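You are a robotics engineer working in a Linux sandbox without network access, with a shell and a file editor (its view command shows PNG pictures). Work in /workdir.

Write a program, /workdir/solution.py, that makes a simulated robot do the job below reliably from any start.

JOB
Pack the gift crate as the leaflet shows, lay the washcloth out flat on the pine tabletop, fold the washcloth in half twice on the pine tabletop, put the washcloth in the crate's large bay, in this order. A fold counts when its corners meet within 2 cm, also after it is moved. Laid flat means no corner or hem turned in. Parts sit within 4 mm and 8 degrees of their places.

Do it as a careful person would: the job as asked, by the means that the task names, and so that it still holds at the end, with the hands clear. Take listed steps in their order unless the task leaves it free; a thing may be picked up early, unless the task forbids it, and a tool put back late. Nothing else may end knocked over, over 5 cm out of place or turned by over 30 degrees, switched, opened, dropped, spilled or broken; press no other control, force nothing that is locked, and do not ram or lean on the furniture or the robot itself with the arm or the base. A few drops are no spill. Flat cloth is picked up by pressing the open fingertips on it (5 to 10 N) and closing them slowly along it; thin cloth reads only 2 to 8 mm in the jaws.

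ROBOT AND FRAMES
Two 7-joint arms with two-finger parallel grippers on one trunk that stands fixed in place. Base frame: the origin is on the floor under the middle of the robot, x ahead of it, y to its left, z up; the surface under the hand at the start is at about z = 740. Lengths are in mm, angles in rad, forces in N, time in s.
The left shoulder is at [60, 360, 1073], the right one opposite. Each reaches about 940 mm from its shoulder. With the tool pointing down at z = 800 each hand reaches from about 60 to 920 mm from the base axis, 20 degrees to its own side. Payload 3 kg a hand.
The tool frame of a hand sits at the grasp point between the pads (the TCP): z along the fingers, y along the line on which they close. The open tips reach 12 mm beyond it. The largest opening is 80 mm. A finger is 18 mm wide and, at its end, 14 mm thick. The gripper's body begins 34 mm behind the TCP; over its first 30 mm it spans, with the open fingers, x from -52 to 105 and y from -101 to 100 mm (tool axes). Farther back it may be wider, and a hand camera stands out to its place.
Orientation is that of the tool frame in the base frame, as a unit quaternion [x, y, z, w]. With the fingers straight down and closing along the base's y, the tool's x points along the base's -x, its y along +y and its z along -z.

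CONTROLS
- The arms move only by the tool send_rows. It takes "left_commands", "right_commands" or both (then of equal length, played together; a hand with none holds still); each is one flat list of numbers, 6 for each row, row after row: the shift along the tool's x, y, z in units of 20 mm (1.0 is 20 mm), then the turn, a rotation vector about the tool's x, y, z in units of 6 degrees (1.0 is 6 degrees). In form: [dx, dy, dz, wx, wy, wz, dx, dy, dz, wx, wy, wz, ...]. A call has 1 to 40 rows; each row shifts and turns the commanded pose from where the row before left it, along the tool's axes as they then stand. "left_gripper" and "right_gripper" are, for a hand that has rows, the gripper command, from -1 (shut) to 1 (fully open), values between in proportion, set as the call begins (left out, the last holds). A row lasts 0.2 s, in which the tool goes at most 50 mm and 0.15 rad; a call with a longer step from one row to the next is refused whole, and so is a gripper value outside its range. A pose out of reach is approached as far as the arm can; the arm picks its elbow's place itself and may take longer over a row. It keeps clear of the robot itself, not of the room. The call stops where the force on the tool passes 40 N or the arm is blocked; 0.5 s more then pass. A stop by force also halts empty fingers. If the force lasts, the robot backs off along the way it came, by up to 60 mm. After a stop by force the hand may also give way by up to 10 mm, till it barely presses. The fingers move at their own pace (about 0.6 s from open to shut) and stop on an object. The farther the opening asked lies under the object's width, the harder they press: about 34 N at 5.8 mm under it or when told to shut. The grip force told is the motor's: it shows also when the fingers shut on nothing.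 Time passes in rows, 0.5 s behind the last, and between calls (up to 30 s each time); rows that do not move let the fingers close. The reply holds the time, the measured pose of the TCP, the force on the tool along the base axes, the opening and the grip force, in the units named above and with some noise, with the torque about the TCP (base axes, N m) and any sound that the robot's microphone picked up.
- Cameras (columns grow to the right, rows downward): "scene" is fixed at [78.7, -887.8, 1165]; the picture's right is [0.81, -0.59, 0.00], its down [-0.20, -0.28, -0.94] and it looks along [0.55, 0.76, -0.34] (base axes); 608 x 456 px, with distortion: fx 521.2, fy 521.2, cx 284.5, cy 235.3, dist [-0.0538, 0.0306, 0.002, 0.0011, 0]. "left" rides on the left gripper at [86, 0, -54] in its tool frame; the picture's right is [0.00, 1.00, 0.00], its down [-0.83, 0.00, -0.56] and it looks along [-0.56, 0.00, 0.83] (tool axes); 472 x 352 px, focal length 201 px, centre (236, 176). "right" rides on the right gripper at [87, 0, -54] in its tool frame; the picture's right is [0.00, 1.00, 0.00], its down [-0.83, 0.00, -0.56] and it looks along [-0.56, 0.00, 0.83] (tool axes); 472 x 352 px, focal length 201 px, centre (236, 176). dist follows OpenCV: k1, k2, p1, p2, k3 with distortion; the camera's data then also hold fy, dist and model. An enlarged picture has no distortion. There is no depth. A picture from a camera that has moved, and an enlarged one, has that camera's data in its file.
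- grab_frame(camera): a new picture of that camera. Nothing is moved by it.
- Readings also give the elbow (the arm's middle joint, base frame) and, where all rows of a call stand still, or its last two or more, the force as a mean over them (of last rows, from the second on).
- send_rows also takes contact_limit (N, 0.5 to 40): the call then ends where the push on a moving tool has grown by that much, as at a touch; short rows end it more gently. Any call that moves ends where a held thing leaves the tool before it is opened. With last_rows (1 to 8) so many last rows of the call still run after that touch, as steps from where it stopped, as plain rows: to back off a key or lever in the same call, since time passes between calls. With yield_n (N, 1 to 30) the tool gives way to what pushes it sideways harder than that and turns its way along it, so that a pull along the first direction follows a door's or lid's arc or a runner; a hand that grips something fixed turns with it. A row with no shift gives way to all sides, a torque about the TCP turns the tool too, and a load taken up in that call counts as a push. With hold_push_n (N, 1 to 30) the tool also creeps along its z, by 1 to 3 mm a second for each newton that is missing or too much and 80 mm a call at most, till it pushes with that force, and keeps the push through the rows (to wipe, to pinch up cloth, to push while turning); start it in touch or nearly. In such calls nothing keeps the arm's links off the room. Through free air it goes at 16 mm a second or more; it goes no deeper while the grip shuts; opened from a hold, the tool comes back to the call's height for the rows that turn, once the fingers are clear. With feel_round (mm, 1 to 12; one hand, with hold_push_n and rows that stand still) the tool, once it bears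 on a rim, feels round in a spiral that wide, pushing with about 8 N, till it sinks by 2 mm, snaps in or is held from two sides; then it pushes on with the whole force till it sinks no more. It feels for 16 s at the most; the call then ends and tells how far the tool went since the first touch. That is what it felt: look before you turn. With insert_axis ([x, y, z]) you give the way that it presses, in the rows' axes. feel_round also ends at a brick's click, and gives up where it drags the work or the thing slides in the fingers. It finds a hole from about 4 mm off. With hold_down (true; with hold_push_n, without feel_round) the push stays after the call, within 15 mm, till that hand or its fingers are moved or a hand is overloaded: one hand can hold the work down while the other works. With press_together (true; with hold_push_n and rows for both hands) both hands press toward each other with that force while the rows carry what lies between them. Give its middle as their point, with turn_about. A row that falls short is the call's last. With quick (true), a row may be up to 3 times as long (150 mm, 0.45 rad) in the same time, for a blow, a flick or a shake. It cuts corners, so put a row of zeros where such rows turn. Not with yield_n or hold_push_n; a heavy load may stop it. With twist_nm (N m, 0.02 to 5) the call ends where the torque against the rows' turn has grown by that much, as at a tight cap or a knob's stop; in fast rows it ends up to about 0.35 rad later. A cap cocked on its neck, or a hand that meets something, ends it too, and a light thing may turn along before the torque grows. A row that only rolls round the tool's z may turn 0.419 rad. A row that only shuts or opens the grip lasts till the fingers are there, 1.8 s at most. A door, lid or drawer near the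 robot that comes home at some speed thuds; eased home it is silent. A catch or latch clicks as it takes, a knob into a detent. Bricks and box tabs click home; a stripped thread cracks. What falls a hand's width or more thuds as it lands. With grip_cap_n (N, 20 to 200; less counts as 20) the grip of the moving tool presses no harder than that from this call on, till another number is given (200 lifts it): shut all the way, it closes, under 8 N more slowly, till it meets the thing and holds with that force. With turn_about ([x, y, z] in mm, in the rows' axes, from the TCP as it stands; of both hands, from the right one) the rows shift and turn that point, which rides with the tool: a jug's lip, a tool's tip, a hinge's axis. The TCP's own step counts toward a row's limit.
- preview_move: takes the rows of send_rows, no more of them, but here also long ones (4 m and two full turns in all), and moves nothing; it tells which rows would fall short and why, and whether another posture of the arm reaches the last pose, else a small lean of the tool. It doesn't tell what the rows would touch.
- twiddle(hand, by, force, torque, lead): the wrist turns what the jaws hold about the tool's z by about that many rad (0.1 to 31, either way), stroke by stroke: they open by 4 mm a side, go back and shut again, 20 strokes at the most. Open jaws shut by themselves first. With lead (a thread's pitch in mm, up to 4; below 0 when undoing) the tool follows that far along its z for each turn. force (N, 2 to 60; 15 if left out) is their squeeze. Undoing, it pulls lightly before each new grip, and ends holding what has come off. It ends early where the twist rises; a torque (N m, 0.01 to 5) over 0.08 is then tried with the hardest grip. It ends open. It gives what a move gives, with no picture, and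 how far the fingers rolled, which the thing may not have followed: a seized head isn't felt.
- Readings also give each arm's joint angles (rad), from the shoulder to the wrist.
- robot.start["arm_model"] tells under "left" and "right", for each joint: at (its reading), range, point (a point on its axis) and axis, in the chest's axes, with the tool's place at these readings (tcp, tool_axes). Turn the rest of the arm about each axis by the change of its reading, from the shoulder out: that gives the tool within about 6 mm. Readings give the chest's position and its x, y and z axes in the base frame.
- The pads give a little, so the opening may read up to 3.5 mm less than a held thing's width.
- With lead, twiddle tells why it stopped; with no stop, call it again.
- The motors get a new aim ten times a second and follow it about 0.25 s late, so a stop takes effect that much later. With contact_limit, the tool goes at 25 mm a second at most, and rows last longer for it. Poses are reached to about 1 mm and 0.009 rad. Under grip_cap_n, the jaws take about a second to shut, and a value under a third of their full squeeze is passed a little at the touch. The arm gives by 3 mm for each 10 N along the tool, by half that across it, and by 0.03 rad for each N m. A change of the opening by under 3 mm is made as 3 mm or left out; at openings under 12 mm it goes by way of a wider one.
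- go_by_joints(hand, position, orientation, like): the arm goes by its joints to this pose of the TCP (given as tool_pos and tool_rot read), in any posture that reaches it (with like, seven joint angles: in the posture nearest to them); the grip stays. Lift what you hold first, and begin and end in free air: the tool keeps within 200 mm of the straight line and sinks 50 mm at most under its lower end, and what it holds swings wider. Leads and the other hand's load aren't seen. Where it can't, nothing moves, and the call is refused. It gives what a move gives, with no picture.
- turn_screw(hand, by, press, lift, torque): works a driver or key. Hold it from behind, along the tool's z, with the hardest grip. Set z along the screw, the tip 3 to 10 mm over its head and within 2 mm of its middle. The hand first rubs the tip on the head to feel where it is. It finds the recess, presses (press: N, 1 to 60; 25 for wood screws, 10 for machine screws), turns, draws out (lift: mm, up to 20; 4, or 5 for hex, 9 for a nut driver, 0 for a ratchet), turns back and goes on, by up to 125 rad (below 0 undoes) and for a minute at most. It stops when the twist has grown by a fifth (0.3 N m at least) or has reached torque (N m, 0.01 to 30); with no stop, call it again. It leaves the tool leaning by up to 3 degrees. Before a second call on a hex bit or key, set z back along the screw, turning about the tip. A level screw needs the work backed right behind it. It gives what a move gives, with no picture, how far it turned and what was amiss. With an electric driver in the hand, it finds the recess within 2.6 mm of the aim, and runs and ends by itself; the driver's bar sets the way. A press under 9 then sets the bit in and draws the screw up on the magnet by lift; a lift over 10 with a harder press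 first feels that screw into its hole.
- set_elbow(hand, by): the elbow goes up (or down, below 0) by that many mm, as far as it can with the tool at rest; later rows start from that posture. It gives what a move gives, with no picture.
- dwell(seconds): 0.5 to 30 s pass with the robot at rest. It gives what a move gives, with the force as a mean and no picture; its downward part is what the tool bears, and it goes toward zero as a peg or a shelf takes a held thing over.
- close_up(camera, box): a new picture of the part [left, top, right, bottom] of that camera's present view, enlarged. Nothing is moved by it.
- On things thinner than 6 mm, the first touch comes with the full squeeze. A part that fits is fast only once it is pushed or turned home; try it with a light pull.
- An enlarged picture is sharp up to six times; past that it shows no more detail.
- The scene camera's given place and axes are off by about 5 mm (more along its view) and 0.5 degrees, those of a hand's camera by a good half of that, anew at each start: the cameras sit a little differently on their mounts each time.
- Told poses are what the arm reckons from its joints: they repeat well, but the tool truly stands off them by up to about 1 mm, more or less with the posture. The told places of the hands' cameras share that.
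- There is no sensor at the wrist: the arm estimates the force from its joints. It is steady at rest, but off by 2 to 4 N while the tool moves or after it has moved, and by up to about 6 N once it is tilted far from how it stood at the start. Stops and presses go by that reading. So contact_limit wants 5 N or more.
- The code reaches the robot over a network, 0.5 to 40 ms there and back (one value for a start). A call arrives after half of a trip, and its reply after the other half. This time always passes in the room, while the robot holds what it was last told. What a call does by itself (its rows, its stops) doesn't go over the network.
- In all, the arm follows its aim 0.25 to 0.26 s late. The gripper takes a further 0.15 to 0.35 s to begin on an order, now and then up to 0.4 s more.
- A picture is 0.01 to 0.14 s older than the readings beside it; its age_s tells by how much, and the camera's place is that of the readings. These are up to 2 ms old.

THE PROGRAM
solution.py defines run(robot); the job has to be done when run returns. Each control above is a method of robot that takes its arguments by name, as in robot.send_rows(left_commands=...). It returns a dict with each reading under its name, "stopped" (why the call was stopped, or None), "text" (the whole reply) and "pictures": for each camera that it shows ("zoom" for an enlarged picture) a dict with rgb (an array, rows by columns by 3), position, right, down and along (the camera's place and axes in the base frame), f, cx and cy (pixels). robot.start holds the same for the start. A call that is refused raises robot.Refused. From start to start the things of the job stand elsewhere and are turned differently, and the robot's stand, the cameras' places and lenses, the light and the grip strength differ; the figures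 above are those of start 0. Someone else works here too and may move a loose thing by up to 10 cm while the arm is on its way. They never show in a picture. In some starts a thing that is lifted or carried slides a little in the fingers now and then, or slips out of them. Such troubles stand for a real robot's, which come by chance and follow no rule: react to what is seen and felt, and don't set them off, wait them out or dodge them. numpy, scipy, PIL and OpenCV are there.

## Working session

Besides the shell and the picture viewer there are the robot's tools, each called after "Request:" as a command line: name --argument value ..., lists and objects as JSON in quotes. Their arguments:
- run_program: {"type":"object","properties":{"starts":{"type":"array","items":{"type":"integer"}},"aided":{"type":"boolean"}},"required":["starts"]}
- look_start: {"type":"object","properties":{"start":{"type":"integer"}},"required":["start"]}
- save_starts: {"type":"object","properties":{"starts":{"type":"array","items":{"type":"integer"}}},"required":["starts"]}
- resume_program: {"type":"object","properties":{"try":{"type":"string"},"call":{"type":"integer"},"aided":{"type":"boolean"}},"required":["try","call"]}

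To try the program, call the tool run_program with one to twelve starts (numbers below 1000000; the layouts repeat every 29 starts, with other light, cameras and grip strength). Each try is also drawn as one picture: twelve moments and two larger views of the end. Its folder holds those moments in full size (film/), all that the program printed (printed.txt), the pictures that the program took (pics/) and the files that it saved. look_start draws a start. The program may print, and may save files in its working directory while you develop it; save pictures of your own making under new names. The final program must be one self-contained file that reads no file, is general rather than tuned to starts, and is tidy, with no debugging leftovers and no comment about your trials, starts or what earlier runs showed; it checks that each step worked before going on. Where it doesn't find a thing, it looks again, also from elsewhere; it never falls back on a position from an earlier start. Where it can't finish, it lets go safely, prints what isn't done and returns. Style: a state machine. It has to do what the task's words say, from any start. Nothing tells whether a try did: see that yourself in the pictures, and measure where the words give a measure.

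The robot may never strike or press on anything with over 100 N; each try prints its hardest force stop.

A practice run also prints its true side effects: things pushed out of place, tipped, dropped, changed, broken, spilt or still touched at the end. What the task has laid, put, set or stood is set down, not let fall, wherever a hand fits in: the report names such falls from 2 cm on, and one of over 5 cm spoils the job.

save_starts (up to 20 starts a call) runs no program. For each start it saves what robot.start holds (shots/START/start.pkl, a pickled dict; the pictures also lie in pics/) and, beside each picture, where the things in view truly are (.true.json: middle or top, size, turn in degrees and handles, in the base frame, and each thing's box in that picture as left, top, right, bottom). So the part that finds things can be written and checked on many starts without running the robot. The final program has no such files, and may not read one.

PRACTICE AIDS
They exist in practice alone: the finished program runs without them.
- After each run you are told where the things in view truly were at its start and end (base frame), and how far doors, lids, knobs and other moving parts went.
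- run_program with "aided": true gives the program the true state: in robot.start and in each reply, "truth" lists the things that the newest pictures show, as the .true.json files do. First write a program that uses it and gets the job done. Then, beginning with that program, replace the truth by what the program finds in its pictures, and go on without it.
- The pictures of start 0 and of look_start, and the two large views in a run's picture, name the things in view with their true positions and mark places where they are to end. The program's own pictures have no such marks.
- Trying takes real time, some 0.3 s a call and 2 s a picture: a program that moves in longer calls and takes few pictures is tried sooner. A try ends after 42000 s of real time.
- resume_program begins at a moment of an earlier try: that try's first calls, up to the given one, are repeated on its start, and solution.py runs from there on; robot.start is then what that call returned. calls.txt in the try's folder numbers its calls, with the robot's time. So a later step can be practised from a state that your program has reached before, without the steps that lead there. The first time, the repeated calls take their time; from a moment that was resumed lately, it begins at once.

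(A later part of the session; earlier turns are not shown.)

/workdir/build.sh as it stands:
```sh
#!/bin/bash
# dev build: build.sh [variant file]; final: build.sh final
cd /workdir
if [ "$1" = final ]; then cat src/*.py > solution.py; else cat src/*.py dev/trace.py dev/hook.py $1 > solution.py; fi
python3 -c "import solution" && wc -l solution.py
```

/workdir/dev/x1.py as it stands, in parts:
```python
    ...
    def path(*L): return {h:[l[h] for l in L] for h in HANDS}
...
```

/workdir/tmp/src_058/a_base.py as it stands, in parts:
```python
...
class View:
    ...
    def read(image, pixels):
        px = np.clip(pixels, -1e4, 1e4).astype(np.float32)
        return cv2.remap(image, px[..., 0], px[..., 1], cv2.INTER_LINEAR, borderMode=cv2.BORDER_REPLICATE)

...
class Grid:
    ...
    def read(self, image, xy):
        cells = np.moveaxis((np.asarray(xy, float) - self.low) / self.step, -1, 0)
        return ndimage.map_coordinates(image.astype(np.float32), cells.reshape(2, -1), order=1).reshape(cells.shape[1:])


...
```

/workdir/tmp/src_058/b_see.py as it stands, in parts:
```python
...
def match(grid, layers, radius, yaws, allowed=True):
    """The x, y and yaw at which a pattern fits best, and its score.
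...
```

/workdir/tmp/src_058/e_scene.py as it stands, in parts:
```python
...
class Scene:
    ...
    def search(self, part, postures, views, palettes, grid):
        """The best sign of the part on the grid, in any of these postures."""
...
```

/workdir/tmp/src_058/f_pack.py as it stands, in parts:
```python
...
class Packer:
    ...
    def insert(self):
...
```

```bash
cd /workdir && sed -n "/^class Part/,/^class /p" src/c_things.py | head -170; cat dev/t1.py; cat dev/v2.py; cat dev/hook.py | head -80
```

```text
class Part:
    """A thing to be packed. Its own frame stands in the middle of its foot."""
    grips = ()          # (yaw of the hand from the part's, width in the jaws, cost)
    yaws = (0.0,)       # the turns to try when looking for it
    swatches = ()       # (colour, point at which it shows from any side)
    pitches = 0.0, -10.0, 10.0, -20.0, 20.0, -30.0, -40.0      # of the hand that grips it
    sure_score = 0.72   # of its pattern
    sure_share = 0.3    # of its outline
    reversible = False  # whether its top is just like its foot
    grip_along = 0.0    # how far along its x it is gripped
    grip_n = 20
    squeeze = 3.0       # how far under its width the jaws are sent; much more would shoot it off if it slips
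    steady = 6.0        # the tilt from which it still settles on its foot

    def __init__(self, name, seat):
        self.name, self.seat = name, np.array(seat, float)
        self.spot, self.packed = None, False
        self.upright = self
        self.posture = self     # or how it lies, once it has toppled
        self.upset = False      # whether that may have changed unseen

    def postures(self):
        """The ways of standing or lying that have a pattern of their own."""
        return [self, Toppled(self)] if hasattr(self, "lying_pattern") else [self]

    def may_lean(self, spot):
        """Whether it could lean unseen at this spot, as a tall thing does that has landed among the pockets."""
        return spot[3] > Crate.FLOOR and not isinstance(self, (Ball, Divider))

    def find(self, views, palettes, grid, floor, likelihood):
        """How surely (1 is sure) and where the part's colours show best on the grid."""
        layers = [(mosaic(views, [palette[colour] for palette in palettes], grid.level(floor + height)), weights)
                  for height, colour, weights in self.pattern()]
        found, score = match(grid, layers, self.radius + 14, self.yaws, likelihood)
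        return score / self.sure_score, np.r_[found, floor]

    def shows_at(self, view, palette, spot):
        """How well the part's colours show at the spot, from 0 to 1."""
        return np.mean([view.sample(placed(ring(point[:2], 3.0, point[2], 6), spot), palette[colour])
                        for colour, point in self.swatches] or 1.0)

    def sight(self, view, spot, bodies=()):
        return view, tones(view), in_sight(view, self.outline(own_frame(view.pos, spot)), spot, bodies)

    def measure(self, views, spot, bodies=(), reaches=(5.0, 2.5, 1.2)):
        leeway = (8.0, 8.0, 10.0 if len(self.yaws) > 1 else 1e-3)
        return fit_spot([self.sight(view, spot, bodies) for view in views], spot, reaches, leeway)

    def hull(self, margin=0.0):
        """Points round its foot and its top."""
        return np.vstack([strokes(rectangle((0, 0), np.add(self.half, margin), height), 8.0, closed=True)[:, 0]
                          for height in (0, self.height)])


class RoundPart(Part):
import re,glob,sys,numpy as np
rows=[]
for r in sys.argv[1:]:
  for f in sorted(glob.glob(f'runs/{r}_start*/printed.txt')):
    L=open(f).read().split('\n'); plan=None
    for i,l in enumerate(L):
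        m=re.match(r'PLAN (\w+ ball) Ball (\w+) (\S+) \S+ (\S+) -> (\S+) \S+ True',l)
        if l.startswith('PLAN'): plan=m and m.groups(); i0=i
        if plan and l.startswith('DEPTH'):
            seat=np.array(re.search(r'True \[(.*)\]',L[i0]).group(1).split(),float)
            j=next((k for k in range(i,len(L)) if L[k].startswith('PLAN')),len(L))
            def B(a,b): return [(np.array(eval(x.group(1))),int(x.group(2))) for x in (re.search(r'~ gift ball (\[.*\]) y\S+ t(\d+)',q) for q in L[a:b]) if x and np.linalg.norm(np.array(eval(x.group(1)))[:2]-seat[:2])<12]
            b=B(i0,j); hov=[p for p,t in b if 798<p[2]<830]
            if b and hov: rows.append((np.linalg.norm((hov[-1]-b[-1][0])[:2]),f[5:-12],plan,l.split()[-1],b[-1][0][2],b[-1][1]))
rows.sort(key=lambda r:-r[0]); print(len(rows),np.histogram([r[0] for r in rows],[0,.5,1.2,1.9,2.5,3.1,9])[0])
for r in rows[:14]: print(round(r[0],1),*r[1:])
print('tilted',[(r[1],r[4],r[5]) for r in rows if r[5]>1])
def pack_only(J):
    f=J.check_crate
    def check_crate():
        f(); return J.finish
    J.check_crate=check_crate
def variant(J,n):
    pack_only(J)

np.set_printoptions(precision=1,suppress=True,linewidth=170,legacy='1.25')
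import functools,traceback
def _wrap(cls,name,after=None,before=None):
    f=getattr(cls,name)
    @functools.wraps(f)
    def g(s,*a,**k):
        if before: before(s,*a)
        r=f(s,*a,**k)
        if after: after(s,r,*a)
        return r
    setattr(cls,name,g)
def side(R,c,r=190):
    v=View(R.start['pictures']['scene']); px=v.pixels(c); s=r*v.f/np.linalg.norm(c-v.pos)
    try: R.close_up(camera='scene',box=[int(max(0,px[0]-s)),int(max(0,px[1]-s*.75)),int(min(607,px[0]+s)),int(min(455,px[1]+s*.75))])
    except R.Refused: pass
_O=[]
def cloth_log(R,tag,pic=True):
    t=R.truth.get('washcloth')
    if not t: return
    if pic: side(R,np.array(t['centre']),170); t=R.truth['washcloth']
    c=np.array(t['own_corners'])
    if tag=='FOLD1' or not _O:   # second FOLD1 = after the turn
        o=np.argsort(c[:,1]); _O[:]=sorted(o[:2],key=lambda i:c[i,2])+sorted(o[2:],key=lambda i:-c[i,2])
    c=c[_O]; I=lambda a:str(np.round(a).astype(int).tolist()).replace(' ','')
    if tag=='FOLD1': print(tag,I(c[1]-c[0]),I(c[2]-c[3]),'top',t['top_z']-740)
    elif tag=='FLAT': print(tag,t['lies_open'],t['top_z']-740)
    else: print(tag,I(c[1:]-c[0]),'max %.0f'%np.linalg.norm(c[:,None,:2]-c[:,:2],axis=2).max(),'top',t['top_z']-740)
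_wrap(Packer,'plan',lambda s,r:print('PLAN',*((r.part.name,type(r.part).__name__,r.hand,r.pitch,r.width,round(r.take.yaw),'->',round(r.leave.yaw),round(r.leave.lean@heading(r.leave.yaw)),r.final,r.goal) if r else ())))
_wrap(Scene,'examine',lambda s,r,p:print('EXAM',p.name,getattr(p.posture,'tilt',0)//1,p.spot))
_wrap(Packer,'lower',lambda s,r,*a:print('DEPTH',s.move.part.name,round(r,1)))
_wrap(Part,'measure',lambda s,r,*a:print('  meas',s.name,a[1],r[0],round(r[1],2)))
_wrap(Part,'shows_at',lambda s,r,*a:print('  shows',s.name,round(float(r),2)))
_wrap(Crate,'measure',lambda s,r,*a:print('  crate',r[0],round(r[1],2)))
_wrap(Crate,'calibrate',lambda s,r,*a:print('CAL',r[0],r[1][:3],np.degrees(r[1][3:]),round(r[2],2)))
_wrap(Scene,'sight_left_edge',lambda s,r,*a:print('BOUNDS',np.array(list(vars(s.table).values())+list(vars(s.leaflet).values()))))
_wrap(Cloth,'survey',lambda s,r,*a:print('SHAPE %.2f'%(r.area/SIDE**2),r.sides().round(),r.misses(r.quad()).round()))
_wrap(Cloth,'corner_at',lambda s,r,*a:print('  corner',r))
_wrap(Folder,"view_bay",lambda s,r,*a:print("INBAY %.2f"%(r.area/SIDE**2),r.sides().round(),r.misses(r.quad()).round(),s.in_bay(r)))
_wrap(Cloth,'check_hold',before=lambda s,hands,*a:print('HOLD',[s.arms.gap(h) for h in hands]))
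_wrap(Cloth,'grip_faces',before=lambda s,x,n:n==4 and cloth_log(s.arms.robot,'TWIST',False))
_wrap(Job,'confirm',before=lambda s,step,*a:Job.STEPS.index(step) and cloth_log(s.robot,(0,'FLAT','FOLD1','FOLD2','BAY')[Job.STEPS.index(step)]))
def variant(J,n): pass
def run(robot):
    try:
        J=Job(Tracer(robot)); variant(J,_start_no()); J.run()
    except Exception: print('CRASH',traceback.format_exc())
    finally: print('CPU',round(_tm.process_time())); _pad()
```

```bash
cd /workdir && ./build.sh dev/v2.py; cat dev/lg.sh; cat runs/060_start450/printed.txt | head -30
```

```text
2658 solution.py
#!/bin/bash
# lg.sh RUN START from to [w] : calls from..to
awk -v a=$3 -v b=$4 '/^  #[0-9]+ /{n=substr($1,2)+0} n>=a && n<=b' runs/$1_start$2/printed.txt | grep -vE 'close_up|grab_frame' | sed 's/STOP stopped in row \([0-9]*\) ([a-z ]*): the force on the tool changed.*/TOUCH/; s/contact_limit=//; s/  */ /g; s/crate divider/div/; s/pine gift //' | cut -c1-${5:-130}
The job is done.
```

Request:
run_program --starts '[450]' --aided true

```text
start 450: the program ran to its end; ended at 284 s after 139 calls; force stops 0; side effects: none; picture: runs/063_start450/film.png
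truly, at the start (base frame, mm): crate divider middle [701.0, -72.0, 771.0], turned -6.0 degrees; bubble bath bottle middle [739.0, -204.0, 782.0], turned 50.0 degrees; lip balm middle [652.0, -136.0, 769.0], turned -178.0 degrees; guest soap middle [831.0, -220.0, 760.0], turned 45.0 degrees; gift ball middle [540.0, -236.0, 765.0], turned -83.0 degrees; gift ball middle [660.0, -221.0, 765.0], turned -6.0 degrees; gift ball middle [823.0, -139.0, 765.0], turned -85.0 degrees; washcloth middle [687.0, 403.0, 759.0], its own corners [[701.0, 491.0, 743.0], [626.0, 417.0, 743.0], [715.0, 227.0, 743.0], [791.0, 433.0, 744.0]], 37% lying open; pine tabletop top [798.0, 140.0, 740.0], turned -90.0 degrees; crate's large bay top [642.0, 75.0, 745.0], turned -90.0 degrees; pine gift crate middle [706.0, 75.0, 760.0], turned -90.0 degrees
truly, at the end (base frame, mm): crate divider middle [737.0, 69.0, 772.0], turned 90.0 degrees; bubble bath bottle middle [832.0, 134.0, 806.0], turned 140.0 degrees; lip balm middle [833.0, 85.0, 793.0], turned -177.0 degrees; guest soap middle [833.0, 18.0, 784.0], turned -90.0 degrees; gift ball middle [772.0, 133.0, 789.0], turned -65.0 degrees; gift ball middle [772.0, 69.0, 789.0], turned -111.0 degrees; gift ball middle [771.0, 6.0, 789.0], turned -55.0 degrees; washcloth middle [687.0, 403.0, 759.0], its own corners [[701.0, 491.0, 743.0], [626.0, 417.0, 743.0], [715.0, 227.0, 743.0], [791.0, 433.0, 744.0]], 37% lying open; pine tabletop top [798.0, 140.0, 740.0], turned -90.0 degrees; crate's large bay top [640.0, 70.0, 745.0], turned -90.0 degrees
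truly, parts that move: light switch rocker turns from -7 (shut) to 7 (open) degrees: 7 at the start, 7 to 7 on the way, 7 at the end
  #138 t281.7 R[16] [421.0,-559.4,1042.2] y19.9 l[0.1,-0.3] F[-0.7,0.4,1.3] g80.0 n0 
  #139 t283.9 R[0] [420.6,-559.7,1042.4] y19.9 l[0.1,-0.3] F[-0.9,-1.6,0.1] g80.0 n0 hand=right position=[421.0,-559.4,1042.2] like=[-0.9470000000000001,-0.38,0.45,2.546,0.0,0.97,-0.799] orientation=[-0.173,0.985,-0.003,0.0]
Not done: lay the washcloth flat, fold it once, fold it twice, put it in the bay
CPU 18
```

```bash
cd /workdir && grep -n "PLAN\|DEPTH" runs/063_start450/printed.txt | cut -c1-150; awk '/PLAN green/{p=1} p{print; n++} n>45{exit}' runs/063_start450/printed.txt | cut -c1-170; wc -l runs/060_start450/calls.txt; head -c 600 runs/060_start450/calls.txt
```

```text
47:PLAN divider Divider left 0.0 5.0 -185 -> -90 0 True [739.3  76.3  90.1   5.5]
77:DEPTH divider 6.1
80:PLAN soap Soap right -20.0 56.0 134 -> 90 -20 False [642.4  71.8  -0.1   5. ]
95:DEPTH soap 6.1
99:PLAN soap Soap left -30.0 56.0 -90 -> -180 -30 True [834.8  19.5  89.9  24. ]
118:DEPTH soap 22.8
122:PLAN lip balm Balm left -20.0 19.4 -180 -> -180 -20 True [836.7  86.4   0.   24. ]
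140:DEPTH lip balm 23.8
143:PLAN bottle Bottle left -40.0 34.0 -225 -> -135 -40 True [836.8 136.9  -0.1  24. ]
162:DEPTH bottle 24.1
165:PLAN blue ball Ball right 20.0 48.0 120 -> 15 20 True [776.7  70.7  -0.2  24. ]
189:DEPTH blue ball 24.1
195:PLAN green ball Ball right 10.0 48.0 15 -> 45 10 True [775.3   7.5  -0.3  24. ]
212:DEPTH green ball 23.9
220:PLAN pink ball Ball left -10.0 48.0 -150 -> -135 -10 True [773.7 132.5  -0.3  24. ]
240:DEPTH pink ball 24.1
PLAN green ball Ball right 10.0 48.0 15 -> 45 10 True [775.3   7.5  -0.3  24. ]
  #108 t218.2 R[7] [824.5,-138.5,823.5] y15.1 l[9.6,2.4] F[-0.6,-1.2,1.2] g64.4 n0 
  #109 close_up {'camera': 'right', 'box': [156, 88, 341, 258]}
  meas green ball [ 823.7 -138.3    0.     0. ] [ 825.2 -137.7   -0.     0. ] 0.69
  shows green ball 1.0
  #110 t221.0 R[11] [825.6,-137.8,770.8] y15.1 l[9.6,2.4] F[-0.3,-0.4,0.3] g64.4 n0 contact_limit=9
  #111 t223.0 R[1] [825.5,-137.9,770.7] y15.1 l[9.6,2.4] F[-0.3,-0.3,0.2] g46.5 n20 grip_cap_n=20
  #112 t223.9 R[2] [825.5,-138.1,792.2] y15.1 l[9.6,2.4] F[-0.6,0.7,-0.7] g46.5 n19 
        ~ gift ball [823, -139, 787] y-85 t0
  #113 t226.6 R[10] [775.3,7.4,826.5] y44.7 l[7.2,7.2] F[-0.3,0.2,-1.7] g46.5 n20 
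        ~ gift ball [773, 5, 821] y-56 t0
  #114 close_up {'camera': 'right', 'box': [92, 76, 411, 297]}
  crate [705.4  69.8  -0.3   0. ] 0.61
  #115 t227.7 R[2] [773.3,5.7,817.8] y44.7 l[7.2,7.2] F[-0.9,-0.6,-1.1] g46.5 n20 
        ~ gift ball [772, 4, 813] y-56 t0
  #116 t230.4 R[10] [773.7,7.5,794.6] y44.7 l[7.2,7.2] F[-0.3,-0.7,1.0] g46.5 n19 contact_limit=8 STOP stopped in row 10 (right hand): the force on the tool changed by as
        ~ gift ball [772, 5, 789] y-56 t0
DEPTH green ball 23.9
  #117 t231.6 R[1] [772.8,5.9,795.0] y44.7 l[7.2,7.2] F[0.2,-0.6,1.0] g52.5 n0 
        ~ crate divider [737, 69, 772] y90 t0
        ~ guest soap [833, 17, 784] y-90 t0
        ~ gift ball [772, 68, 789] y-112 t0
        ~ gift ball [771, 6, 789] y-55 t0
        ~ pine gift crate [705, 70, 760] y-90 t0
  #118 t232.9 R[4] [772.3,5.5,846.8] y44.7 l[7.2,7.2] F[-0.5,0.6,-0.8] g52.5 n0 
PLAN pink ball Ball left -10.0 48.0 -150 -> -135 -10 True [773.7 132.5  -0.3  24. ]
  #119 t237.4 R[16] [420.2,-560.5,1041.0] y20.0 l[0.1,0.0] F[-0.4,0.5,-0.2] g52.5 n0 
  #120 t239.0 R[0] [420.0,-560.1,1041.1] y20.0 l[0.1,0.0] F[-0.1,-1.5,0.0] g52.5 n0 hand=right position=[420.2,-560.5,1041.0] like=[-0.9530000000000001,-0.384,0.45,2.548,
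  #121 t244.1 L[22] [540.4,-235.6,822.0] y-150.3 l[8.4,5.1] F[-0.9,0.3,2.0] g64.4 n0 
  #122 close_up {'camera': 'left', 'box': [138, 107, 334, 290]}
  meas pink ball [ 541.1 -234.5    0.     0. ] [ 540.7 -236.1    0.     0. ] 0.69
  shows pink ball 1.0
  #123 t247.0 L[11] [540.5,-236.8,771.7] y-150.1 l[8.4,5.1] F[-0.1,1.4,1.9] g64.4 n0 contact_limit=9
  #124 t248.7 L[1] [540.6,-236.6,771.3] y-149.7 l[8.7,5.2] F[0.2,1.8,2.2] g46.1 n19 grip_cap_n=20
        ~ gift ball [540, -237, 765] y-83 t0
  #125 t249.7 L[2] [540.7,-236.9,793.1] y-149.7 l[8.8,5.1] F[-0.4,1.3,0.1] g46.1 n19 
        ~ gift ball [540, -237, 787] y-83 t0
  #126 t254.8 L[21] [772.2,132.9,826.9] y-135.0 l[7.1,7.1] F[-0.7,0.5,-0.4] g45.6 n17 
        ~ gift ball [772, 132, 821] y-65 t0
  #127 close_up {'camera': 'left', 'box': [124, 4, 472, 350]}
  crate [705.8  69.6   0.4   0. ] 0.66
  #128 t255.9 L[2] [772.3,133.2,817.5] y-135.0 l[7.1,7.1] F[-1.4,1.3,2.6] g45.6 n17 
        ~ gift ball [772, 133, 812] y-65 t0
  #129 t258.8 L[10] [773.0,132.7,795.4] y-135.0 l[7.1,7.1] F[-0.4,0.3,2.5] g45.6 n16 contact_limit=8 STOP stopped in row 10 (left hand): the force on the tool changed by 
        ~ gift ball [773, 132, 789] y-65 t0
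DEPTH pink ball 24.1
253 runs/060_start450/calls.txt
1 1.2 s send_rows
2 4.1 s send_rows
3 4.2 s grab_frame
4 6.0 s grab_frame
5 8.4 s send_rows
6 8.4 s close_up
7 10.0 s send_rows
8 10.0 s close_up
9 13.6 s send_rows
10 13.7 s close_up
11 17.0 s send_rows
12 17.1 s close_up
13 18.8 s send_rows
14 18.8 s close_up
15 23.0 s send_rows
16 23.0 s close_up
17 24.4 s send_rows
18 24.4 s close_up
19 26.6 s send_rows
20 26.6 s close_up
21 30.7 s send_rows
22 33.8 s send_rows
23 33.9 s close_up
24 35.5 s send_rows
25 35.5 s close_up
26 38.9 s send_rows
27 38.9 s close_up
28 41.9 s send_rows
29 42.0 s close_up
30 43.5 s send_rows
31 43.6 s close_up
32 49.
```

```bash
cd /workdir && ls runs/063_start450/pics | sed -n 1,200p | tr '\n' ' ' | cut -c1-1500; echo; sed -n "/^def fit_outline/,/^def [a-z_]*(.*:\$/p" src/b_see.py | head -90; sed -n "/^def tones/,/^def /p" src/b_see.py; sed -n "/^def edge/,/^def /p" src/b_see.py; grep -n "^def \|^class " src/b_see.py
```

```text
000_left.json 000_left.png 000_right.json 000_right.png 000_scene.json 000_scene.png 003_right.json 003_right.png 004_left.json 004_left.png 007_zoom.json 007_zoom.png 009_zoom.json 009_zoom.png 012_zoom.json 012_zoom.png 014_zoom.json 014_zoom.png 017_zoom.json 017_zoom.png 019_zoom.json 019_zoom.png 022_zoom.json 022_zoom.png 024_zoom.json 024_zoom.png 028_zoom.json 028_zoom.png 030_zoom.json 030_zoom.png 033_zoom.json 033_zoom.png 035_zoom.json 035_zoom.png 037_zoom.json 037_zoom.png 041_zoom.json 041_zoom.png 044_zoom.json 044_zoom.png 049_zoom.json 049_zoom.png 055_zoom.json 055_zoom.png 069_zoom.json 069_zoom.png 081_zoom.json 081_zoom.png 087_zoom.json 087_zoom.png 094_zoom.json 094_zoom.png 100_zoom.json 100_zoom.png 107_zoom.json 107_zoom.png 113_zoom.json 113_zoom.png 122_zoom.json 122_zoom.png 128_zoom.json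 128_zoom.png 135_zoom.json 135_zoom.png 141_zoom.json 141_zoom.png 150_zoom.json 150_zoom.png 156_zoom.json 156_zoom.png 164_zoom.json 164_zoom.png 166_zoom.json 166_zoom.png 167_zoom.json 167_zoom.png 

def fit_outline(sights, place, guess, reaches, leeway):
    """Lay outlines on the edges in pictures.

    Each sight is (view, image, outline); place(parameters, view, outline) puts the outline in the base frame, and
    `leeway` is how far each parameter may stray. Returns them and the share of strokes that found their edge.
    """
    found = guess = np.array(guess, float)
    sights = [sight for sight in sights if len(sight[2]) >= 8]
    if not sights:
        return found, 0.0
    for reach in reaches:
        edges = [(Edges(view, image, place(found, view, own), reach), own) for view, image, own in sights]

        def misfit(trial):
            misses = np.concatenate([e.misses(place(trial, e.view, own)) for e, own in edges]) / (reach / 4)
            damped = np.sign(misses) * np.sqrt(np.log1p(misses ** 2)) * np.concatenate([e.weight for e, _ in edges])
            return np.r_[damped, (trial - guess) / leeway]

        found = least_squares(misfit, found, x_scale=leeway, max_nfev=15).x
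    hits = sum(e.hits(place(found, e.view, own), reaches[-1] / 2).sum() for e, own in edges)
    return found, hits / max(sum(e.open.sum() for e, _ in edges), 12)


def fit_spot(sights, spot, reaches, leeway):
def tones(view, blur=0.5):
    """Per pixel: lightness, redness and blueness as logarithms; the last two hardly change in shadow."""
    red, green, blue = np.moveaxis(np.log(cv2.GaussianBlur(view.rgb.astype(np.float32), (0, 0), blur) + 6), -1, 0)
    return np.dstack([0.6 * green, 2 * (red - green), blue - green])


def ramp(values, low, high):
def edge_directions(image, softness):
    """The gradient of a raster along x and y, with all but the faintest edges brought to the same strength."""
    slopes = np.stack([ndimage.gaussian_filter(image, 0.9, order=order) for order in ((1, 0), (0, 1))], -1)
    return slopes / (np.linalg.norm(slopes, axis=-1, keepdims=True) + softness)


def edge_fits(view, slopes, outline, shifts):
5:def strokes(corners, length=4.0, closed=False, trim=0.0):
15:def ring(xy, radius, height, count=28, start=0.0, sweep=360.0):
22:def rectangle(xy, half, height):
27:def axes_round(direction):
33:def placed(points, spot):
38:def own_frame(points, spot):
42:class Edges:
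83:def fit_outline(sights, place, guess, reaches, leeway):
106:def fit_spot(sights, spot, reaches, leeway):
115:def brightness(view):
119:def tones(view, blur=0.5):
125:def ramp(values, low, high):
129:def colours(view, white):
151:def edge_directions(image, softness):
157:def edge_fits(view, slopes, outline, shifts):
167:def dark_lines(view, scale):
174:def mosaic(views, images, points):
181:def match(grid, layers, radius, yaws, allowed=True):
195:def box_distance(points, half, rounding=0.0):
200:def patch(half, rounding, between, weight):
209:def stripe(low, high, half_width, weight):
215:def disc(inner, outer, weight):
219:def border(places, values):
```

```bash
cd /workdir && sed -n 42,81p src/b_see.py; sed -n 147,172p src/c_things.py; grep -n "class View" -A48 src/a_base.py; grep -n "def look" -A28 src/a_base.py; grep -n "def calibrate" -A34 src/c_things.py src/e_scene.py | cut -d- -f3- ; grep -n CAL runs/063_start450/printed.txt; cat runs/063_start450/pics/135_zoom.json; grep -n close_up runs/063_start450/calls.txt | tail -12
```

```text
class Edges:
    """Where a picture shows an edge near each stroke of an outline.

    In an image of one channel the edge has to rise to the stroke's right; in one of several any change counts.
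    """
    CONTRAST = 0.025

    def __init__(self, view, image, outline, reach):
        self.view = view
        ends = view.pixels(outline)
        along = ends[:, 1] - ends[:, 0]
        self.normal = along[:, ::-1] * [-1, 1] / np.maximum(np.linalg.norm(along, axis=1, keepdims=True), 1e-6)
        self.scale = (outline.mean(1) - view.pos) @ view.axes[:, 2] / view.f
        blur = max(0.3, 0.7 * np.median(self.scale))
        step = blur / 2
        offsets = np.arange(-np.ceil(reach / step) - 5, np.ceil(reach / step) + 6) * step
        across = self.normal[:, None] * (offsets / self.scale[:, None])[..., None]
        profile = np.mean([view.read(image, (ends[:, 0] + along * share)[:, None] + across)
                           for share in (0.1, 0.3, 0.5, 0.7, 0.9)], 0)
        slope = ndimage.gaussian_filter1d(profile, 2.0, axis=1, order=1) / step
        slope = np.linalg.norm(slope, axis=2) if slope.ndim == 3 else slope
        peaks = (slope[:, 5:-5] >= slope[:, 4:-6]) & (slope[:, 5:-5] > slope[:, 6:-4]) & (slope[:, 5:-5] > 0)
        best = 5 + np.argmax(slope[:, 5:-5] * peaks * (1 - 0.4 * (offsets[5:-5] / reach) ** 2), 1)
        before, peak, after = (slope[np.arange(len(best)), best + k] for k in (-1, 0, 1))
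        bend = np.maximum(2 * peak - before - after, 1e-9)
        shift = offsets[best] + step * np.clip((after - before) / (2 * bend), -1, 1)
        self.pixels = ends.mean(1) + self.normal * (shift / self.scale)[:, None]
        self.open = view.shows(outline.mean(1), 3.0)
        self.strength = np.where(peaks.any(1) & self.open, peak, 0.0)
        self.distinct = self.strength * blur > self.CONTRAST * (1.0 if image.ndim == 3 else profile.mean(1))
        self.weight = np.minimum(1.0, self.strength / (np.percentile(self.strength[self.open], 70) + 1e-9)
                                 ) if self.open.any() else self.strength

    def misses(self, outline):
        """How far (mm) each stroke lies from its edge."""
        return np.sum((self.view.pixels(outline.mean(1)) - self.pixels) * self.normal, 1) * self.scale

    def hits(self, outline, within):
        return (np.abs(self.misses(outline)) < within) & self.distinct

class RoundPart(Part):
    barrels = ()        # (radius, from, to) of its upright walls
    marks = ()          # (radius, height) of the lines that run round it

    @property
    def half(self):
        return self.radius, self.radius

    @property
    def grips(self):
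        return [(yaw, 2 * self.radius, 0.0) for yaw in range(0, 360, 15)]

    def solids(self, spot):
        return [Solid(spot, (0, 0), (radius, radius), top, radius) for radius, _, top in self.barrels]

    def outline(self, eye):
        toward, far = bearing(eye), np.linalg.norm(eye[:2])
        sweep = 360 if eye[2] > self.height else 160
        lines = [ring((0, 0), self.barrels[-1][0] - 0.3, self.height, sweep // 18, toward - sweep / 2, sweep)]
        if far > 2 * self.radius:
            lines += [ring((0, 0), radius, height, 10, toward - 65, 130) for radius, height in self.marks]
            for (radius, low, high), side in itertools.product(self.barrels, (-1, 1)):
                flank = radius * heading(toward + side * np.degrees(np.arccos(radius / far)))
                lines.append(strokes([np.r_[flank, low], np.r_[flank, high]], 5.0, trim=2.0))
        return np.vstack(lines)

143:class View:
144-    """A picture with its camera."""
145-
146-    def __init__(self, picture, mount=None):
147-        self.rgb = picture["rgb"]
148-        self.f, self.centre = picture["f"], np.array([picture["cx"], picture["cy"]]) - 0.5
149-        self.told_pos = np.array(picture["position"], float)
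150-        axes = np.column_stack([picture[k] for k in ("right", "down", "along")])
151-        self.told_axes = Rotation.from_matrix(axes).as_matrix()
152-        self.correct(np.zeros(6) if mount is None else mount)
153-
154-    def correct(self, mount):
155-        """Apply the camera's error on its mount: a shift and a turn in its own axes."""
156-        self.pos = self.told_pos + self.told_axes @ mount[:3]
157-        self.axes = self.told_axes @ Rotation.from_rotvec(mount[3:]).as_matrix()
158-
159-    def pixels(self, points):
160-        seen = (np.asarray(points, float) - self.pos) @ self.axes
161-        return seen[..., :2] / np.maximum(seen[..., 2:], 1e-3) * self.f + self.centre
162-
163-    def shows(self, points, margin=0.0):
164-        px = self.pixels(points)
165-        return np.all((px >= margin) & (px <= np.array(self.rgb.shape[1::-1]) - 1 - margin), -1)
166-
167-    def behind_fingers(self, points):
168-        """Whether the points lie in the part of the picture that the hand itself takes up."""
169-        seen = (np.asarray(points, float) - self.pos) @ self.axes
170-        return seen[..., 1] > 0.2 * seen[..., 2]
171-
172-    @staticmethod
173-    def read(image, pixels):
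174-        px = np.clip(pixels, -1e4, 1e4).astype(np.float32)
175-        return cv2.remap(image, px[..., 0], px[..., 1], cv2.INTER_LINEAR, borderMode=cv2.BORDER_REPLICATE)
176-
177-    def sample(self, points, image=None):
178-        return self.read(self.rgb if image is None else image, self.pixels(points))
179-
180-
181-class Grid:
182-    """A raster over the table: rows run along x, columns along y."""
183-
184-    def __init__(self, low, high, step=1.0):
185-        self.low, self.step = np.array(low, float), step
186-        self.xy = np.stack(np.meshgrid(*(np.arange(a, b, step) for a, b in zip(low, high)), indexing="ij"), -1)
187-
188-    def level(self, height):
189-        return np.concatenate([self.xy, np.full_like(self.xy[..., :1], TABLE_Z + height)], -1)
190-
191-    def to_table(self, cells):
300:    def look(self, hand, points=None, margin=6.0):
301-        """A picture from a hand's camera, enlarged to the given points if there are any."""
302-        if points is None:
303-            return View(self.robot.grab_frame(camera=hand)["pictures"][hand], self.mount[hand])
304-        whole = self.camera_at(hand, self.pose(hand))
305-        size = np.array(whole.rgb.shape[1::-1])
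306-        px = whole.pixels(points)
307-        low = np.clip(px.min(0) - margin, 0, size - 24)
308-        high = np.clip(px.max(0) + margin, low + 24, size)
309-        reply = self.robot.close_up(camera=hand, box=[int(v) for v in np.r_[low, high]])
310-        return View(reply["pictures"]["zoom"], self.mount[hand])
311-
312-    def camera_at(self, hand, pose):
313-        """Where a hand's camera would be, with the tool at this pose."""
314-        start = self.robot.start
315-        view = View(start["pictures"][hand])
316-        turn = pose.rot @ Rotation.from_quat(start[hand + "_tool_rot"]).as_matrix().T
317-        view.told_pos = pose.pos + turn @ (view.told_pos - start[hand + "_tool_pos"])
318-        view.told_axes = turn @ view.told_axes
319-        view.correct(self.mount[hand])
320-        return view
src/c_things.py:525:    def calibrate(self, views, bodies):
        """From views all round the insert: the crate's spot, the camera's error on its mount, and the fit's share."""
        def place(trial, view, own):
            view.correct(trial[3:])
            return placed(own, np.r_[trial[:3], 0.0])

        sights = [self.sight(view, self.spot, own) for view, own in zip(views, bodies)]
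        found, share = fit_outline(sights, place, np.r_[self.spot[:3], np.zeros(6)], (10, 10, 6, 4, 2, 1.2, 1.2),
                                   np.r_[30.0, 30.0, 10.0, [5.0] * 3, [0.01] * 3])
        return np.r_[found[:3], 0.0], found[3:], share

src/e_scene.py:82:    def calibrate(self, hand):
        """Learn how the hand's camera sits on its mount, and what white looks like to it."""
        views, screens = [], []
        for turn, distance, aside in ((-30, 220, (-30, 50)), (0, 200, (0, -110)), (90, 220, (-110, 0)),
                                      (180, 200, (-20, 60)), (180, 220, (-30, -100))):
            aside = np.multiply(aside, (1, 1 if hand == "right" else -1))
            views.append(self.view_of(hand, self.crate.insert_hull(), turn, distance, aside=aside))
            screens.append(self.screens(hand))
        spot, mount, share = self.crate.calibrate(views, screens)
        if share < 0.6:
            raise Trouble("the pictures of the crate do not agree")
        seam = placed(strokes([(98, -85, Crate.INSERT), (98, 85, Crate.INSERT)]), spot)
        insert = np.median([view.sample(seam, tones(view)).reshape(-1, 3) for view in views], (0, 1))
        self.white[hand] = insert * [0, 1, 1] + [0.0, -0.05, 0.1]       # the insert is a little warmer than white
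        self.crate.spot, self.arms.mount[hand] = spot, mount
        self.calibrated.add(hand)

    def find_bounds(self, views):
        """The table's edges and the leaflet, from where the pine ends."""
        x, y = self.crate.spot[:2]
        views = views + [self.view_of("right", rectangle((x + 110, y + 20), (200, 200), TABLE_Z), 75, 320)]
        palettes = [colours(view, self.white["right"]) for view in views]

        def edge(low, high, axis, sign, colour="pine", slant=None):
            grid = Grid(low, high, 2.0)
            points = grid.level(0.0)
            if slant:
                points[..., 2] += (points[..., 0] - slant) / Leaflet.SLANT
            shown = mosaic(views, [np.ones_like(palette[colour]) for palette in palettes], points)
            share = mosaic(views, [palette[colour] for palette in palettes], points).sum(1 - axis)
            seen = shown.sum(1 - axis) > 10
            places = np.moveaxis(grid.xy, axis, 0)[seen, 0, axis]
            place, rise = border(places, sign * share[seen] / shown.sum(1 - axis)[seen]) if seen.any() else (0, 0)
            if rise < 0.15:
                raise Trouble("an edge of the table or the leaflet does not show")
16:CAL [706.   76.1  -0.1   0. ] [ 0.1 -5.3  2. ] [-0.1  0.1  0.1] 0.96
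34:CAL [707.3  76.2   0.1   0. ] [ 1.9 -0.1  4.4] [-0.  -0.2 -0.2] 0.98
{"position": [733.5, -162.3, 862.4], "right": [-0.2599, 0.9656, -0.0014], "down": [0.6915, 0.1871, 0.6978], "along": [0.674, 0.1804, -0.7164], "f": 416.1, "cx": 210.1, "cy": 182.2, "age_s": 0.042}80:80 159.1 s close_up
86:86 168.3 s close_up
91:91 180.2 s close_up
98:98 197.5 s close_up
103:103 208.7 s close_up
109:109 218.2 s close_up
114:114 226.7 s close_up
122:122 244.2 s close_up
127:127 254.9 s close_up
134:134 271.9 s close_up
136:136 276.6 s close_up
137:137 276.6 s close_up
```

```bash
cd /workdir && cat > dev/t2.py <<'EOF'
import re,glob,sys,numpy as np
rows=[]
for f in sorted(glob.glob('runs/0[3-6]*_start*/printed.txt')):
    L=open(f).read().split('\n'); plan=None
    cal=[l for l in L if l.startswith('CAL')]
    for i,l in enumerate(L):
        m=re.match(r'PLAN (\w+ ball) Ball (\w+) (\S+) \S+ (\S+) -> (\S+) \S+ True',l)
        if not m: continue
        j=next((k for k in range(i+1,len(L)) if L[k].startswith(('PLAN','DEPTH'))),len(L))
        ms=[k for k in range(i,j) if L[k].startswith('  meas '+m.group(1))]
        if not ms: continue
        g=re.findall(r'\[([^\]]*)\]',L[ms[0]]); est=np.array(g[1].split(),float); share=float(L[ms[0]].split()[-1])
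        if est[3]!=0: continue
        # first lifted reading
        for k in range(ms[0],j):
            x=re.search(r'~ gift ball (\[.*\]) y\S+ t(\d+)',L[k])
            if x and 780<eval(x.group(1))[2]<795 and int(x.group(2))<3:
                p=np.array(eval(x.group(1)),float)
                t=next(re.search(r'[LR]\[\d+\] (\[[^\]]*\]) y(\S+)',L[q]) for q in range(k,0,-1) if re.search(r'[LR]\[\d+\] (\[[^\]]*\]) y(\S+)',L[q]))
                tp=np.array(eval(t.group(1))); yaw=np.radians(float(t.group(2)))
                if np.linalg.norm((tp-p)[:2])<8:
                    rows.append((((tp-p)[:2]@[np.cos(yaw),np.sin(yaw)]),float(m.group(3)),m.group(2),m.group(1),share,f[5:-12],float(m.group(4))))
                break
e=np.array([r[0] for r in rows]); print(len(e),e.mean().round(2),e.std().round(2),np.percentile(e,[1,5,50,95,99]).round(1))
for key in (1,2,3):
    for v in sorted({r[key] for r in rows}):
        q=np.array([r[0] for r in rows if r[key]==v]); print(v,len(q),q.mean().round(2),q.std().round(2))
for r in sorted(rows,key=lambda r:-abs(r[0]))[:12]: print(round(r[0],1),r[1:])
EOF
python3 dev/t2.py; for r in 042 047 054 059; do ls runs/${r}_start*/pics 2>/dev/null | wc -l; done; df -h . | tail -1
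```

```text
170 0.43 1.26 [-2.5 -1.7  0.4  2.5  3.1]
-30.0 37 -0.05 0.89
-20.0 38 0.19 0.75
-10.0 31 0.42 1.33
0.0 24 0.54 1.44
10.0 36 0.88 1.45
20.0 4 2.49 1.13
left 6 -0.72 0.88
right 164 0.47 1.26
blue ball 57 0.85 1.42
green ball 59 0.4 1.13
pink ball 54 0.03 1.08
4.3 (20.0, 'right', 'blue ball', 0.69, '063_start450', 120.0)
-3.5 (10.0, 'right', 'blue ball', 0.67, '030_start260', 15.0)
3.2 (0.0, 'right', 'green ball', 0.64, '054_start241', -90.0)
3.1 (-10.0, 'right', 'blue ball', 0.67, '054_start251', 45.0)
3.1 (10.0, 'right', 'blue ball', 0.67, '030_start253', 90.0)
2.9 (0.0, 'right', 'green ball', 0.72, '054_start252', 90.0)
2.8 (10.0, 'right', 'blue ball', 0.69, '054_start311', 90.0)
2.7 (10.0, 'right', 'blue ball', 0.67, '054_start245', 15.0)
-2.7 (10.0, 'right', 'blue ball', 0.75, '030_start256', 165.0)
2.6 (10.0, 'right', 'green ball', 0.69, '063_start450', 15.0)
2.6 (20.0, 'right', 'blue ball', 0.86, '059_start247', 120.0)
2.5 (-10.0, 'right', 'pink ball', 0.69, '054_start408', 90.0)
921
1459
1463
1179
/dev/vda        252G  9.8G   72G  13% /
```

```bash
cd /workdir && cat dev/pv.py | head -30; grep -n "calibrate" src/i_job.py src/e_scene.py; sed -n "/^def silhouette/,/^def leaflet/p" src/c_things.py; sed -n "/^class ToppledBall/,/^class Fallen/p" src/c_things.py; sed -n "/^def in_sight/,/^class Part/p" src/c_things.py; grep -n "def screens" -A8 src/e_scene.py; grep -n "def examine" -A40 src/e_scene.py
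```

```text
# pv.py cols size RUN.START:n,n ... : montage of pickled pictures, brightened
import sys; sys.path.insert(0,'dev')
from util import *
cols,size=int(sys.argv[1]),int(sys.argv[2]); ims=[]
for a in sys.argv[3:]:
    rs,ns=a.split(':'); r,s=rs.split('.')
    for n in ns.split(','):
        p=lp('runs/%s_start%s/c%03d.pkl'%(r,s,int(n))); im=p['rgb'][...,::-1]
        im=np.uint8(np.clip(im*(240/np.percentile(im,99.5)),0,255)); k=size/max(im.shape[:2])
        im=cv2.resize(im,None,fx=k,fy=k,interpolation=cv2.INTER_AREA); im=im[:size*3//4]; c=np.zeros((size*3//4,size,3),np.uint8); c[:im.shape[0],:im.shape[1]]=im[:size,:size]
        cv2.putText(c,'%s:%s'%(s,n),(3,14),0,.5,(255,255,0),1); ims.append(c)
ims+=[ims[0]*0]*(-len(ims)%cols)
cv2.imwrite('tmp/a.png',np.vstack([np.hstack(ims[i:i+cols]) for i in range(0,len(ims),cols)]))
src/i_job.py:45:            scene.calibrate("right")
src/i_job.py:52:        if "left" not in scene.calibrated:
src/i_job.py:53:            scene.calibrate("left")
src/e_scene.py:20:        self.calibrated = set()
src/e_scene.py:70:        near = not self.calibrated or np.linalg.norm(grid.xy - self.crate.spot[:2], axis=-1) < 140
src/e_scene.py:82:    def calibrate(self, hand):
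src/e_scene.py:90:        spot, mount, share = self.crate.calibrate(views, screens)
src/e_scene.py:97:        self.calibrated.add(hand)
def silhouette(corners, eye, rounding):
    """The outline of a convex body with rounded edges, from the corners of its core."""
    seen = (corners - eye) @ axes_round(eye - corners.mean(0)).T
    flat = seen[:, :2] / -seen[:, 2:]
    line = strokes(corners[cv2.convexHull(flat.astype(np.float32), returnPoints=False)[:, 0]], closed=True)
    outward = np.cross(line[:, 1] - line[:, 0], eye - line[:, 0])
    return line + rounding * (outward / np.linalg.norm(outward, axis=1, keepdims=True))[:, None]


def leaflet_parts():
class ToppledBall(Toppled):
    yaws = (0.0,)

    def __init__(self, ball, tilt):
        super().__init__(ball, tilt)
        self.grip_along = 0.0
        self.grips += [(turn, 49.0, 8.0) for turn in range(0, 360, 30) if turn % 90]

    def solids(self, spot):
        return self.upright.solids(spot)

    def outline(self, eye):
        up, ahead = heading(self.tilt)
        return silhouette(self.upright.body((ahead, 0.0, up)) + UP * Ball.DOME, eye, 0.0)


class FallenDivider:
def in_sight(view, outline, spot, bodies):
    """The strokes of an outline that none of the bodies hides."""
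    if not bodies:
        return outline
    points = placed(outline.mean(1), spot)
    back = view.pos - points
    far = np.linalg.norm(back, axis=1, keepdims=True)
    shares = (4.0 + np.linspace(0, 1, 40) * np.minimum(far - 44.0, 160.0)) / far
    return outline[clearance(points[:, None] + back[:, None] * shares[..., None], bodies).min(1) > 1.0]


# ---------------------------------------------------------------- the parts

class Part:
33:    def screens(self, hand, but=None):
34-        """What may hide an edge from a hand's camera."""
35-        return ([Gripper(self.arms.pose(hand), self.arms.gap(hand))] + self.crate.contents(but)
36-                + [solid for part in self.loose(but) for solid in part.posture.solids(part.spot)])
37-
38-    def travel(self, hand, goal, load=(), **options):
39-        """Take a hand, and the points of its load, to a pose over everything that is in the way."""
40-        skin = np.vstack([Gripper.skin(round(self.arms.gap(hand))), np.reshape(load, (-1, 3))])
41-        bodies = self.bodies(but=options.pop("but", None))
236:    def examine(self, part):
237-        """Look closely at a part that may have fallen over, to learn how it stands or lies."""
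238-        hand, reach = self.nearer_hand(part.spot), part.posture.radius + 12
239-        area = np.vstack([placed(rectangle((0, 0), (reach, reach), up), part.spot) for up in (0, part.posture.height)])
240-        views, palettes = self.close_views(hand, area)
241-        grid = Grid(part.spot[:2] - reach - 20, part.spot[:2] + reach + 20, 2.0)
242-        sign = self.search(part, part.postures(), views, palettes, grid)
243-        if sign.sure < 0.6:
244-            raise Trouble(f"the {part.name} does not show from near by")
245-        part.spot, part.posture = sign.spot, sign.posture
246-        if isinstance(part, Ball):
247-            self.examine_ball(part, hand, area, views)
248-
249:    def examine_ball(self, ball, hand, area, views):
250-        """Its band tells its axis, and seen along the band its flat foot shows in the outline."""
251-        def slant(stance):
252-            pose = self.viewpoint(hand, area.mean(0), stance[0], self.CLOSE, stance[1])
253-            free = clearance(pose.place(Gripper.skin(80)), self.bodies()).min() > 14 and reach_left(hand, pose) > 0
254-            return abs(unit(pose.place(CAMERA) - middle) @ axis) if free else 1.0
255-
256-        middle = placed(UP * ball.DOME, ball.spot)
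257-        middle, _ = ball.fit_body(views, middle, ball.band_axis(views, middle))
258-        axis = ball.band_axis(views, middle)
259-        if axis[2] < np.cos(np.radians(ball.steady)):
260-            turn, pitch = min(itertools.product(range(-90, 181, 15), (0, 10, 20, 30)), key=slant)
261-            side = self.view_of(hand, area, turn, self.CLOSE, pitch)
262-            axis = max((axis, -axis), key=lambda way: ball.fit_body([side], middle, way)[1])
263-            middle, _ = ball.fit_body(views + [side], middle, axis)
264-            ball.posture = ToppledBall(ball, np.degrees(np.arccos(axis[2])))
265-            ball.spot = np.r_[middle[:2], bearing(axis), ball.spot[3]]
```

```bash
cd /workdir && cat dev/util.py; cat > dev/t3.py <<'EOF'
# dataset of ball sightings -> tmp/balls.pkl
import re,glob,sys,os,pickle,numpy as np
sys.path.insert(0,'dev')
from util import *
rows=[]
for f in sorted(glob.glob('runs/0[3-6]*_start*/printed.txt')):
    d=os.path.dirname(f); L=open(f).read().split('\n')
    cal=[l for l in L if l.startswith('CAL')]
    if len(cal)!=2: continue
    mounts={}
    for h,l in zip(('right','left'),cal):
        g=re.findall(r'\[([^\]]*)\]',l); mounts[h]=np.r_[np.array(g[1].split(),float),np.radians(np.array(g[2].split(),float))]
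    for i,l in enumerate(L):
        m=re.match(r'PLAN (\w+ ball) Ball (\w+) (\S+) \S+ (\S+) -> (\S+) \S+ True',l)
        if not m: continue
        j=next((k for k in range(i+1,len(L)) if L[k].startswith(('PLAN','DEPTH'))),len(L))
        ms=[k for k in range(i,j) if L[k].startswith('  meas '+m.group(1))]
        if not ms: continue
        g=re.findall(r'\[([^\]]*)\]',L[ms[0]]); guess,est=(np.array(x.split(),float) for x in g[:2])
        if est[3]!=0: continue
        n=int(re.search(r'#(\d+) close_up',L[ms[0]-1]).group(1))
        pf='%s/c%03d.pkl'%(d,n)
        if not os.path.exists(pf): continue
        hv=re.search(r'[LR]\[\d+\] (\[[^\]]*\]) y(\S+) l(\[[^\]]*\]).* g(\S+) ',L[ms[0]-2])
        if not hv: continue
        for k in range(ms[0],j):
            x=re.search(r'~ gift ball (\[.*\]) y\S+ t(\d+)',L[k])
            if x and 780<eval(x.group(1))[2]<795 and int(x.group(2))<3:
                p=np.array(eval(x.group(1)),float)
                if np.linalg.norm((est[:2]-p[:2]))<8:
                    rows.append(dict(pf=pf,hand=m.group(2),mount=mounts[m.group(2)],guess=guess,est=est,true=p,colour=m.group(1).split()[0],pitch=float(m.group(3)),pos=eval(hv.group(1)),yaw=float(hv.group(2)),lean=eval(hv.group(3)),gap=float(hv.group(4))))
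                break
print(len(rows)); pickle.dump(rows,open('tmp/balls.pkl','wb'))
EOF
python3 dev/t3.py; grep -n "class Pose" -A22 src/a_base.py
```

```text
import sys,glob,pickle,os
sys.path[:0]=['/workdir','/workdir/dev']
import numpy as np, cv2
from mont import mont
np.set_printoptions(precision=2,suppress=True,linewidth=170)
def src(): return ''.join(open(f).read() for f in sorted(glob.glob('/workdir/src/*.py')))
def lp(f):
    p=pickle.load(open(f,'rb')); p['rgb']=cv2.imdecode(p['rgb'],1); return p
def rundir(n):
    n,_,s=str(n).partition('.')
    return sorted(glob.glob('/workdir/runs/%03d_*'%int(n)+('t'+s if s else '')))[0]
def overlay(v,lines,size=440,pad=8,gain=True):
    px=np.vstack([v.pixels(l).reshape(-1,2) for l in lines if len(l)]); lo=np.maximum(px.min(0)-pad,-5); hi=np.minimum(px.max(0)+pad,[477,357]); k=size/max(hi-lo)
    im=cv2.warpAffine(v.rgb[...,::-1],np.array([[k,0,-lo[0]*k],[0,k,-lo[1]*k]]),tuple(np.int32((hi-lo)*k)),flags=cv2.INTER_CUBIC)
    if gain: im=np.uint8(np.clip(im*(230/max(np.percentile(im,99),1)),0,255))
    for l,c in zip(lines,((0,255,0),(255,0,255),(255,255,0),(0,0,255))):
        for a in (v.pixels(l.mean(1))-lo)*k: cv2.circle(im,tuple(np.int32(a*16)),18,c,-1,cv2.LINE_AA,4)
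    return im
169
63:class Pose:
64-    """A tool pose: position, yaw from the straight-down stance, and the way the fingers lean (degrees)."""
65-
66-    def __init__(self, pos, yaw=0.0, lean=(0.0, 0.0)):
67-        self.pos, self.yaw, self.lean = np.array(pos, float), float(yaw), np.array(lean, float)
68-
69-    @classmethod
70-    def from_matrix(cls, pos, rot, yaw_near):
71-        lean = unit(rot[:2, 2]) * np.degrees(np.arccos(np.clip(-rot[2, 2], -1, 1)))
72-        turn = cls(pos, 0, lean).tilt.T @ rot @ DOWN
73-        return cls(pos, yaw_near + wrap(bearing(turn[:, 0]) - yaw_near), lean)
74-
75-    @property
76-    def tilt(self):
77-        return Rotation.from_rotvec(np.radians([self.lean[1], -self.lean[0], 0])).as_matrix()
78-
79-    @property
80-    def rot(self):
81-        return self.tilt @ about_z(self.yaw) @ DOWN
82-
83-    def shifted(self, by):
84-        return Pose(self.pos + np.pad(np.asarray(by, float), (0, 3 - len(by))), self.yaw, self.lean)
85-
```

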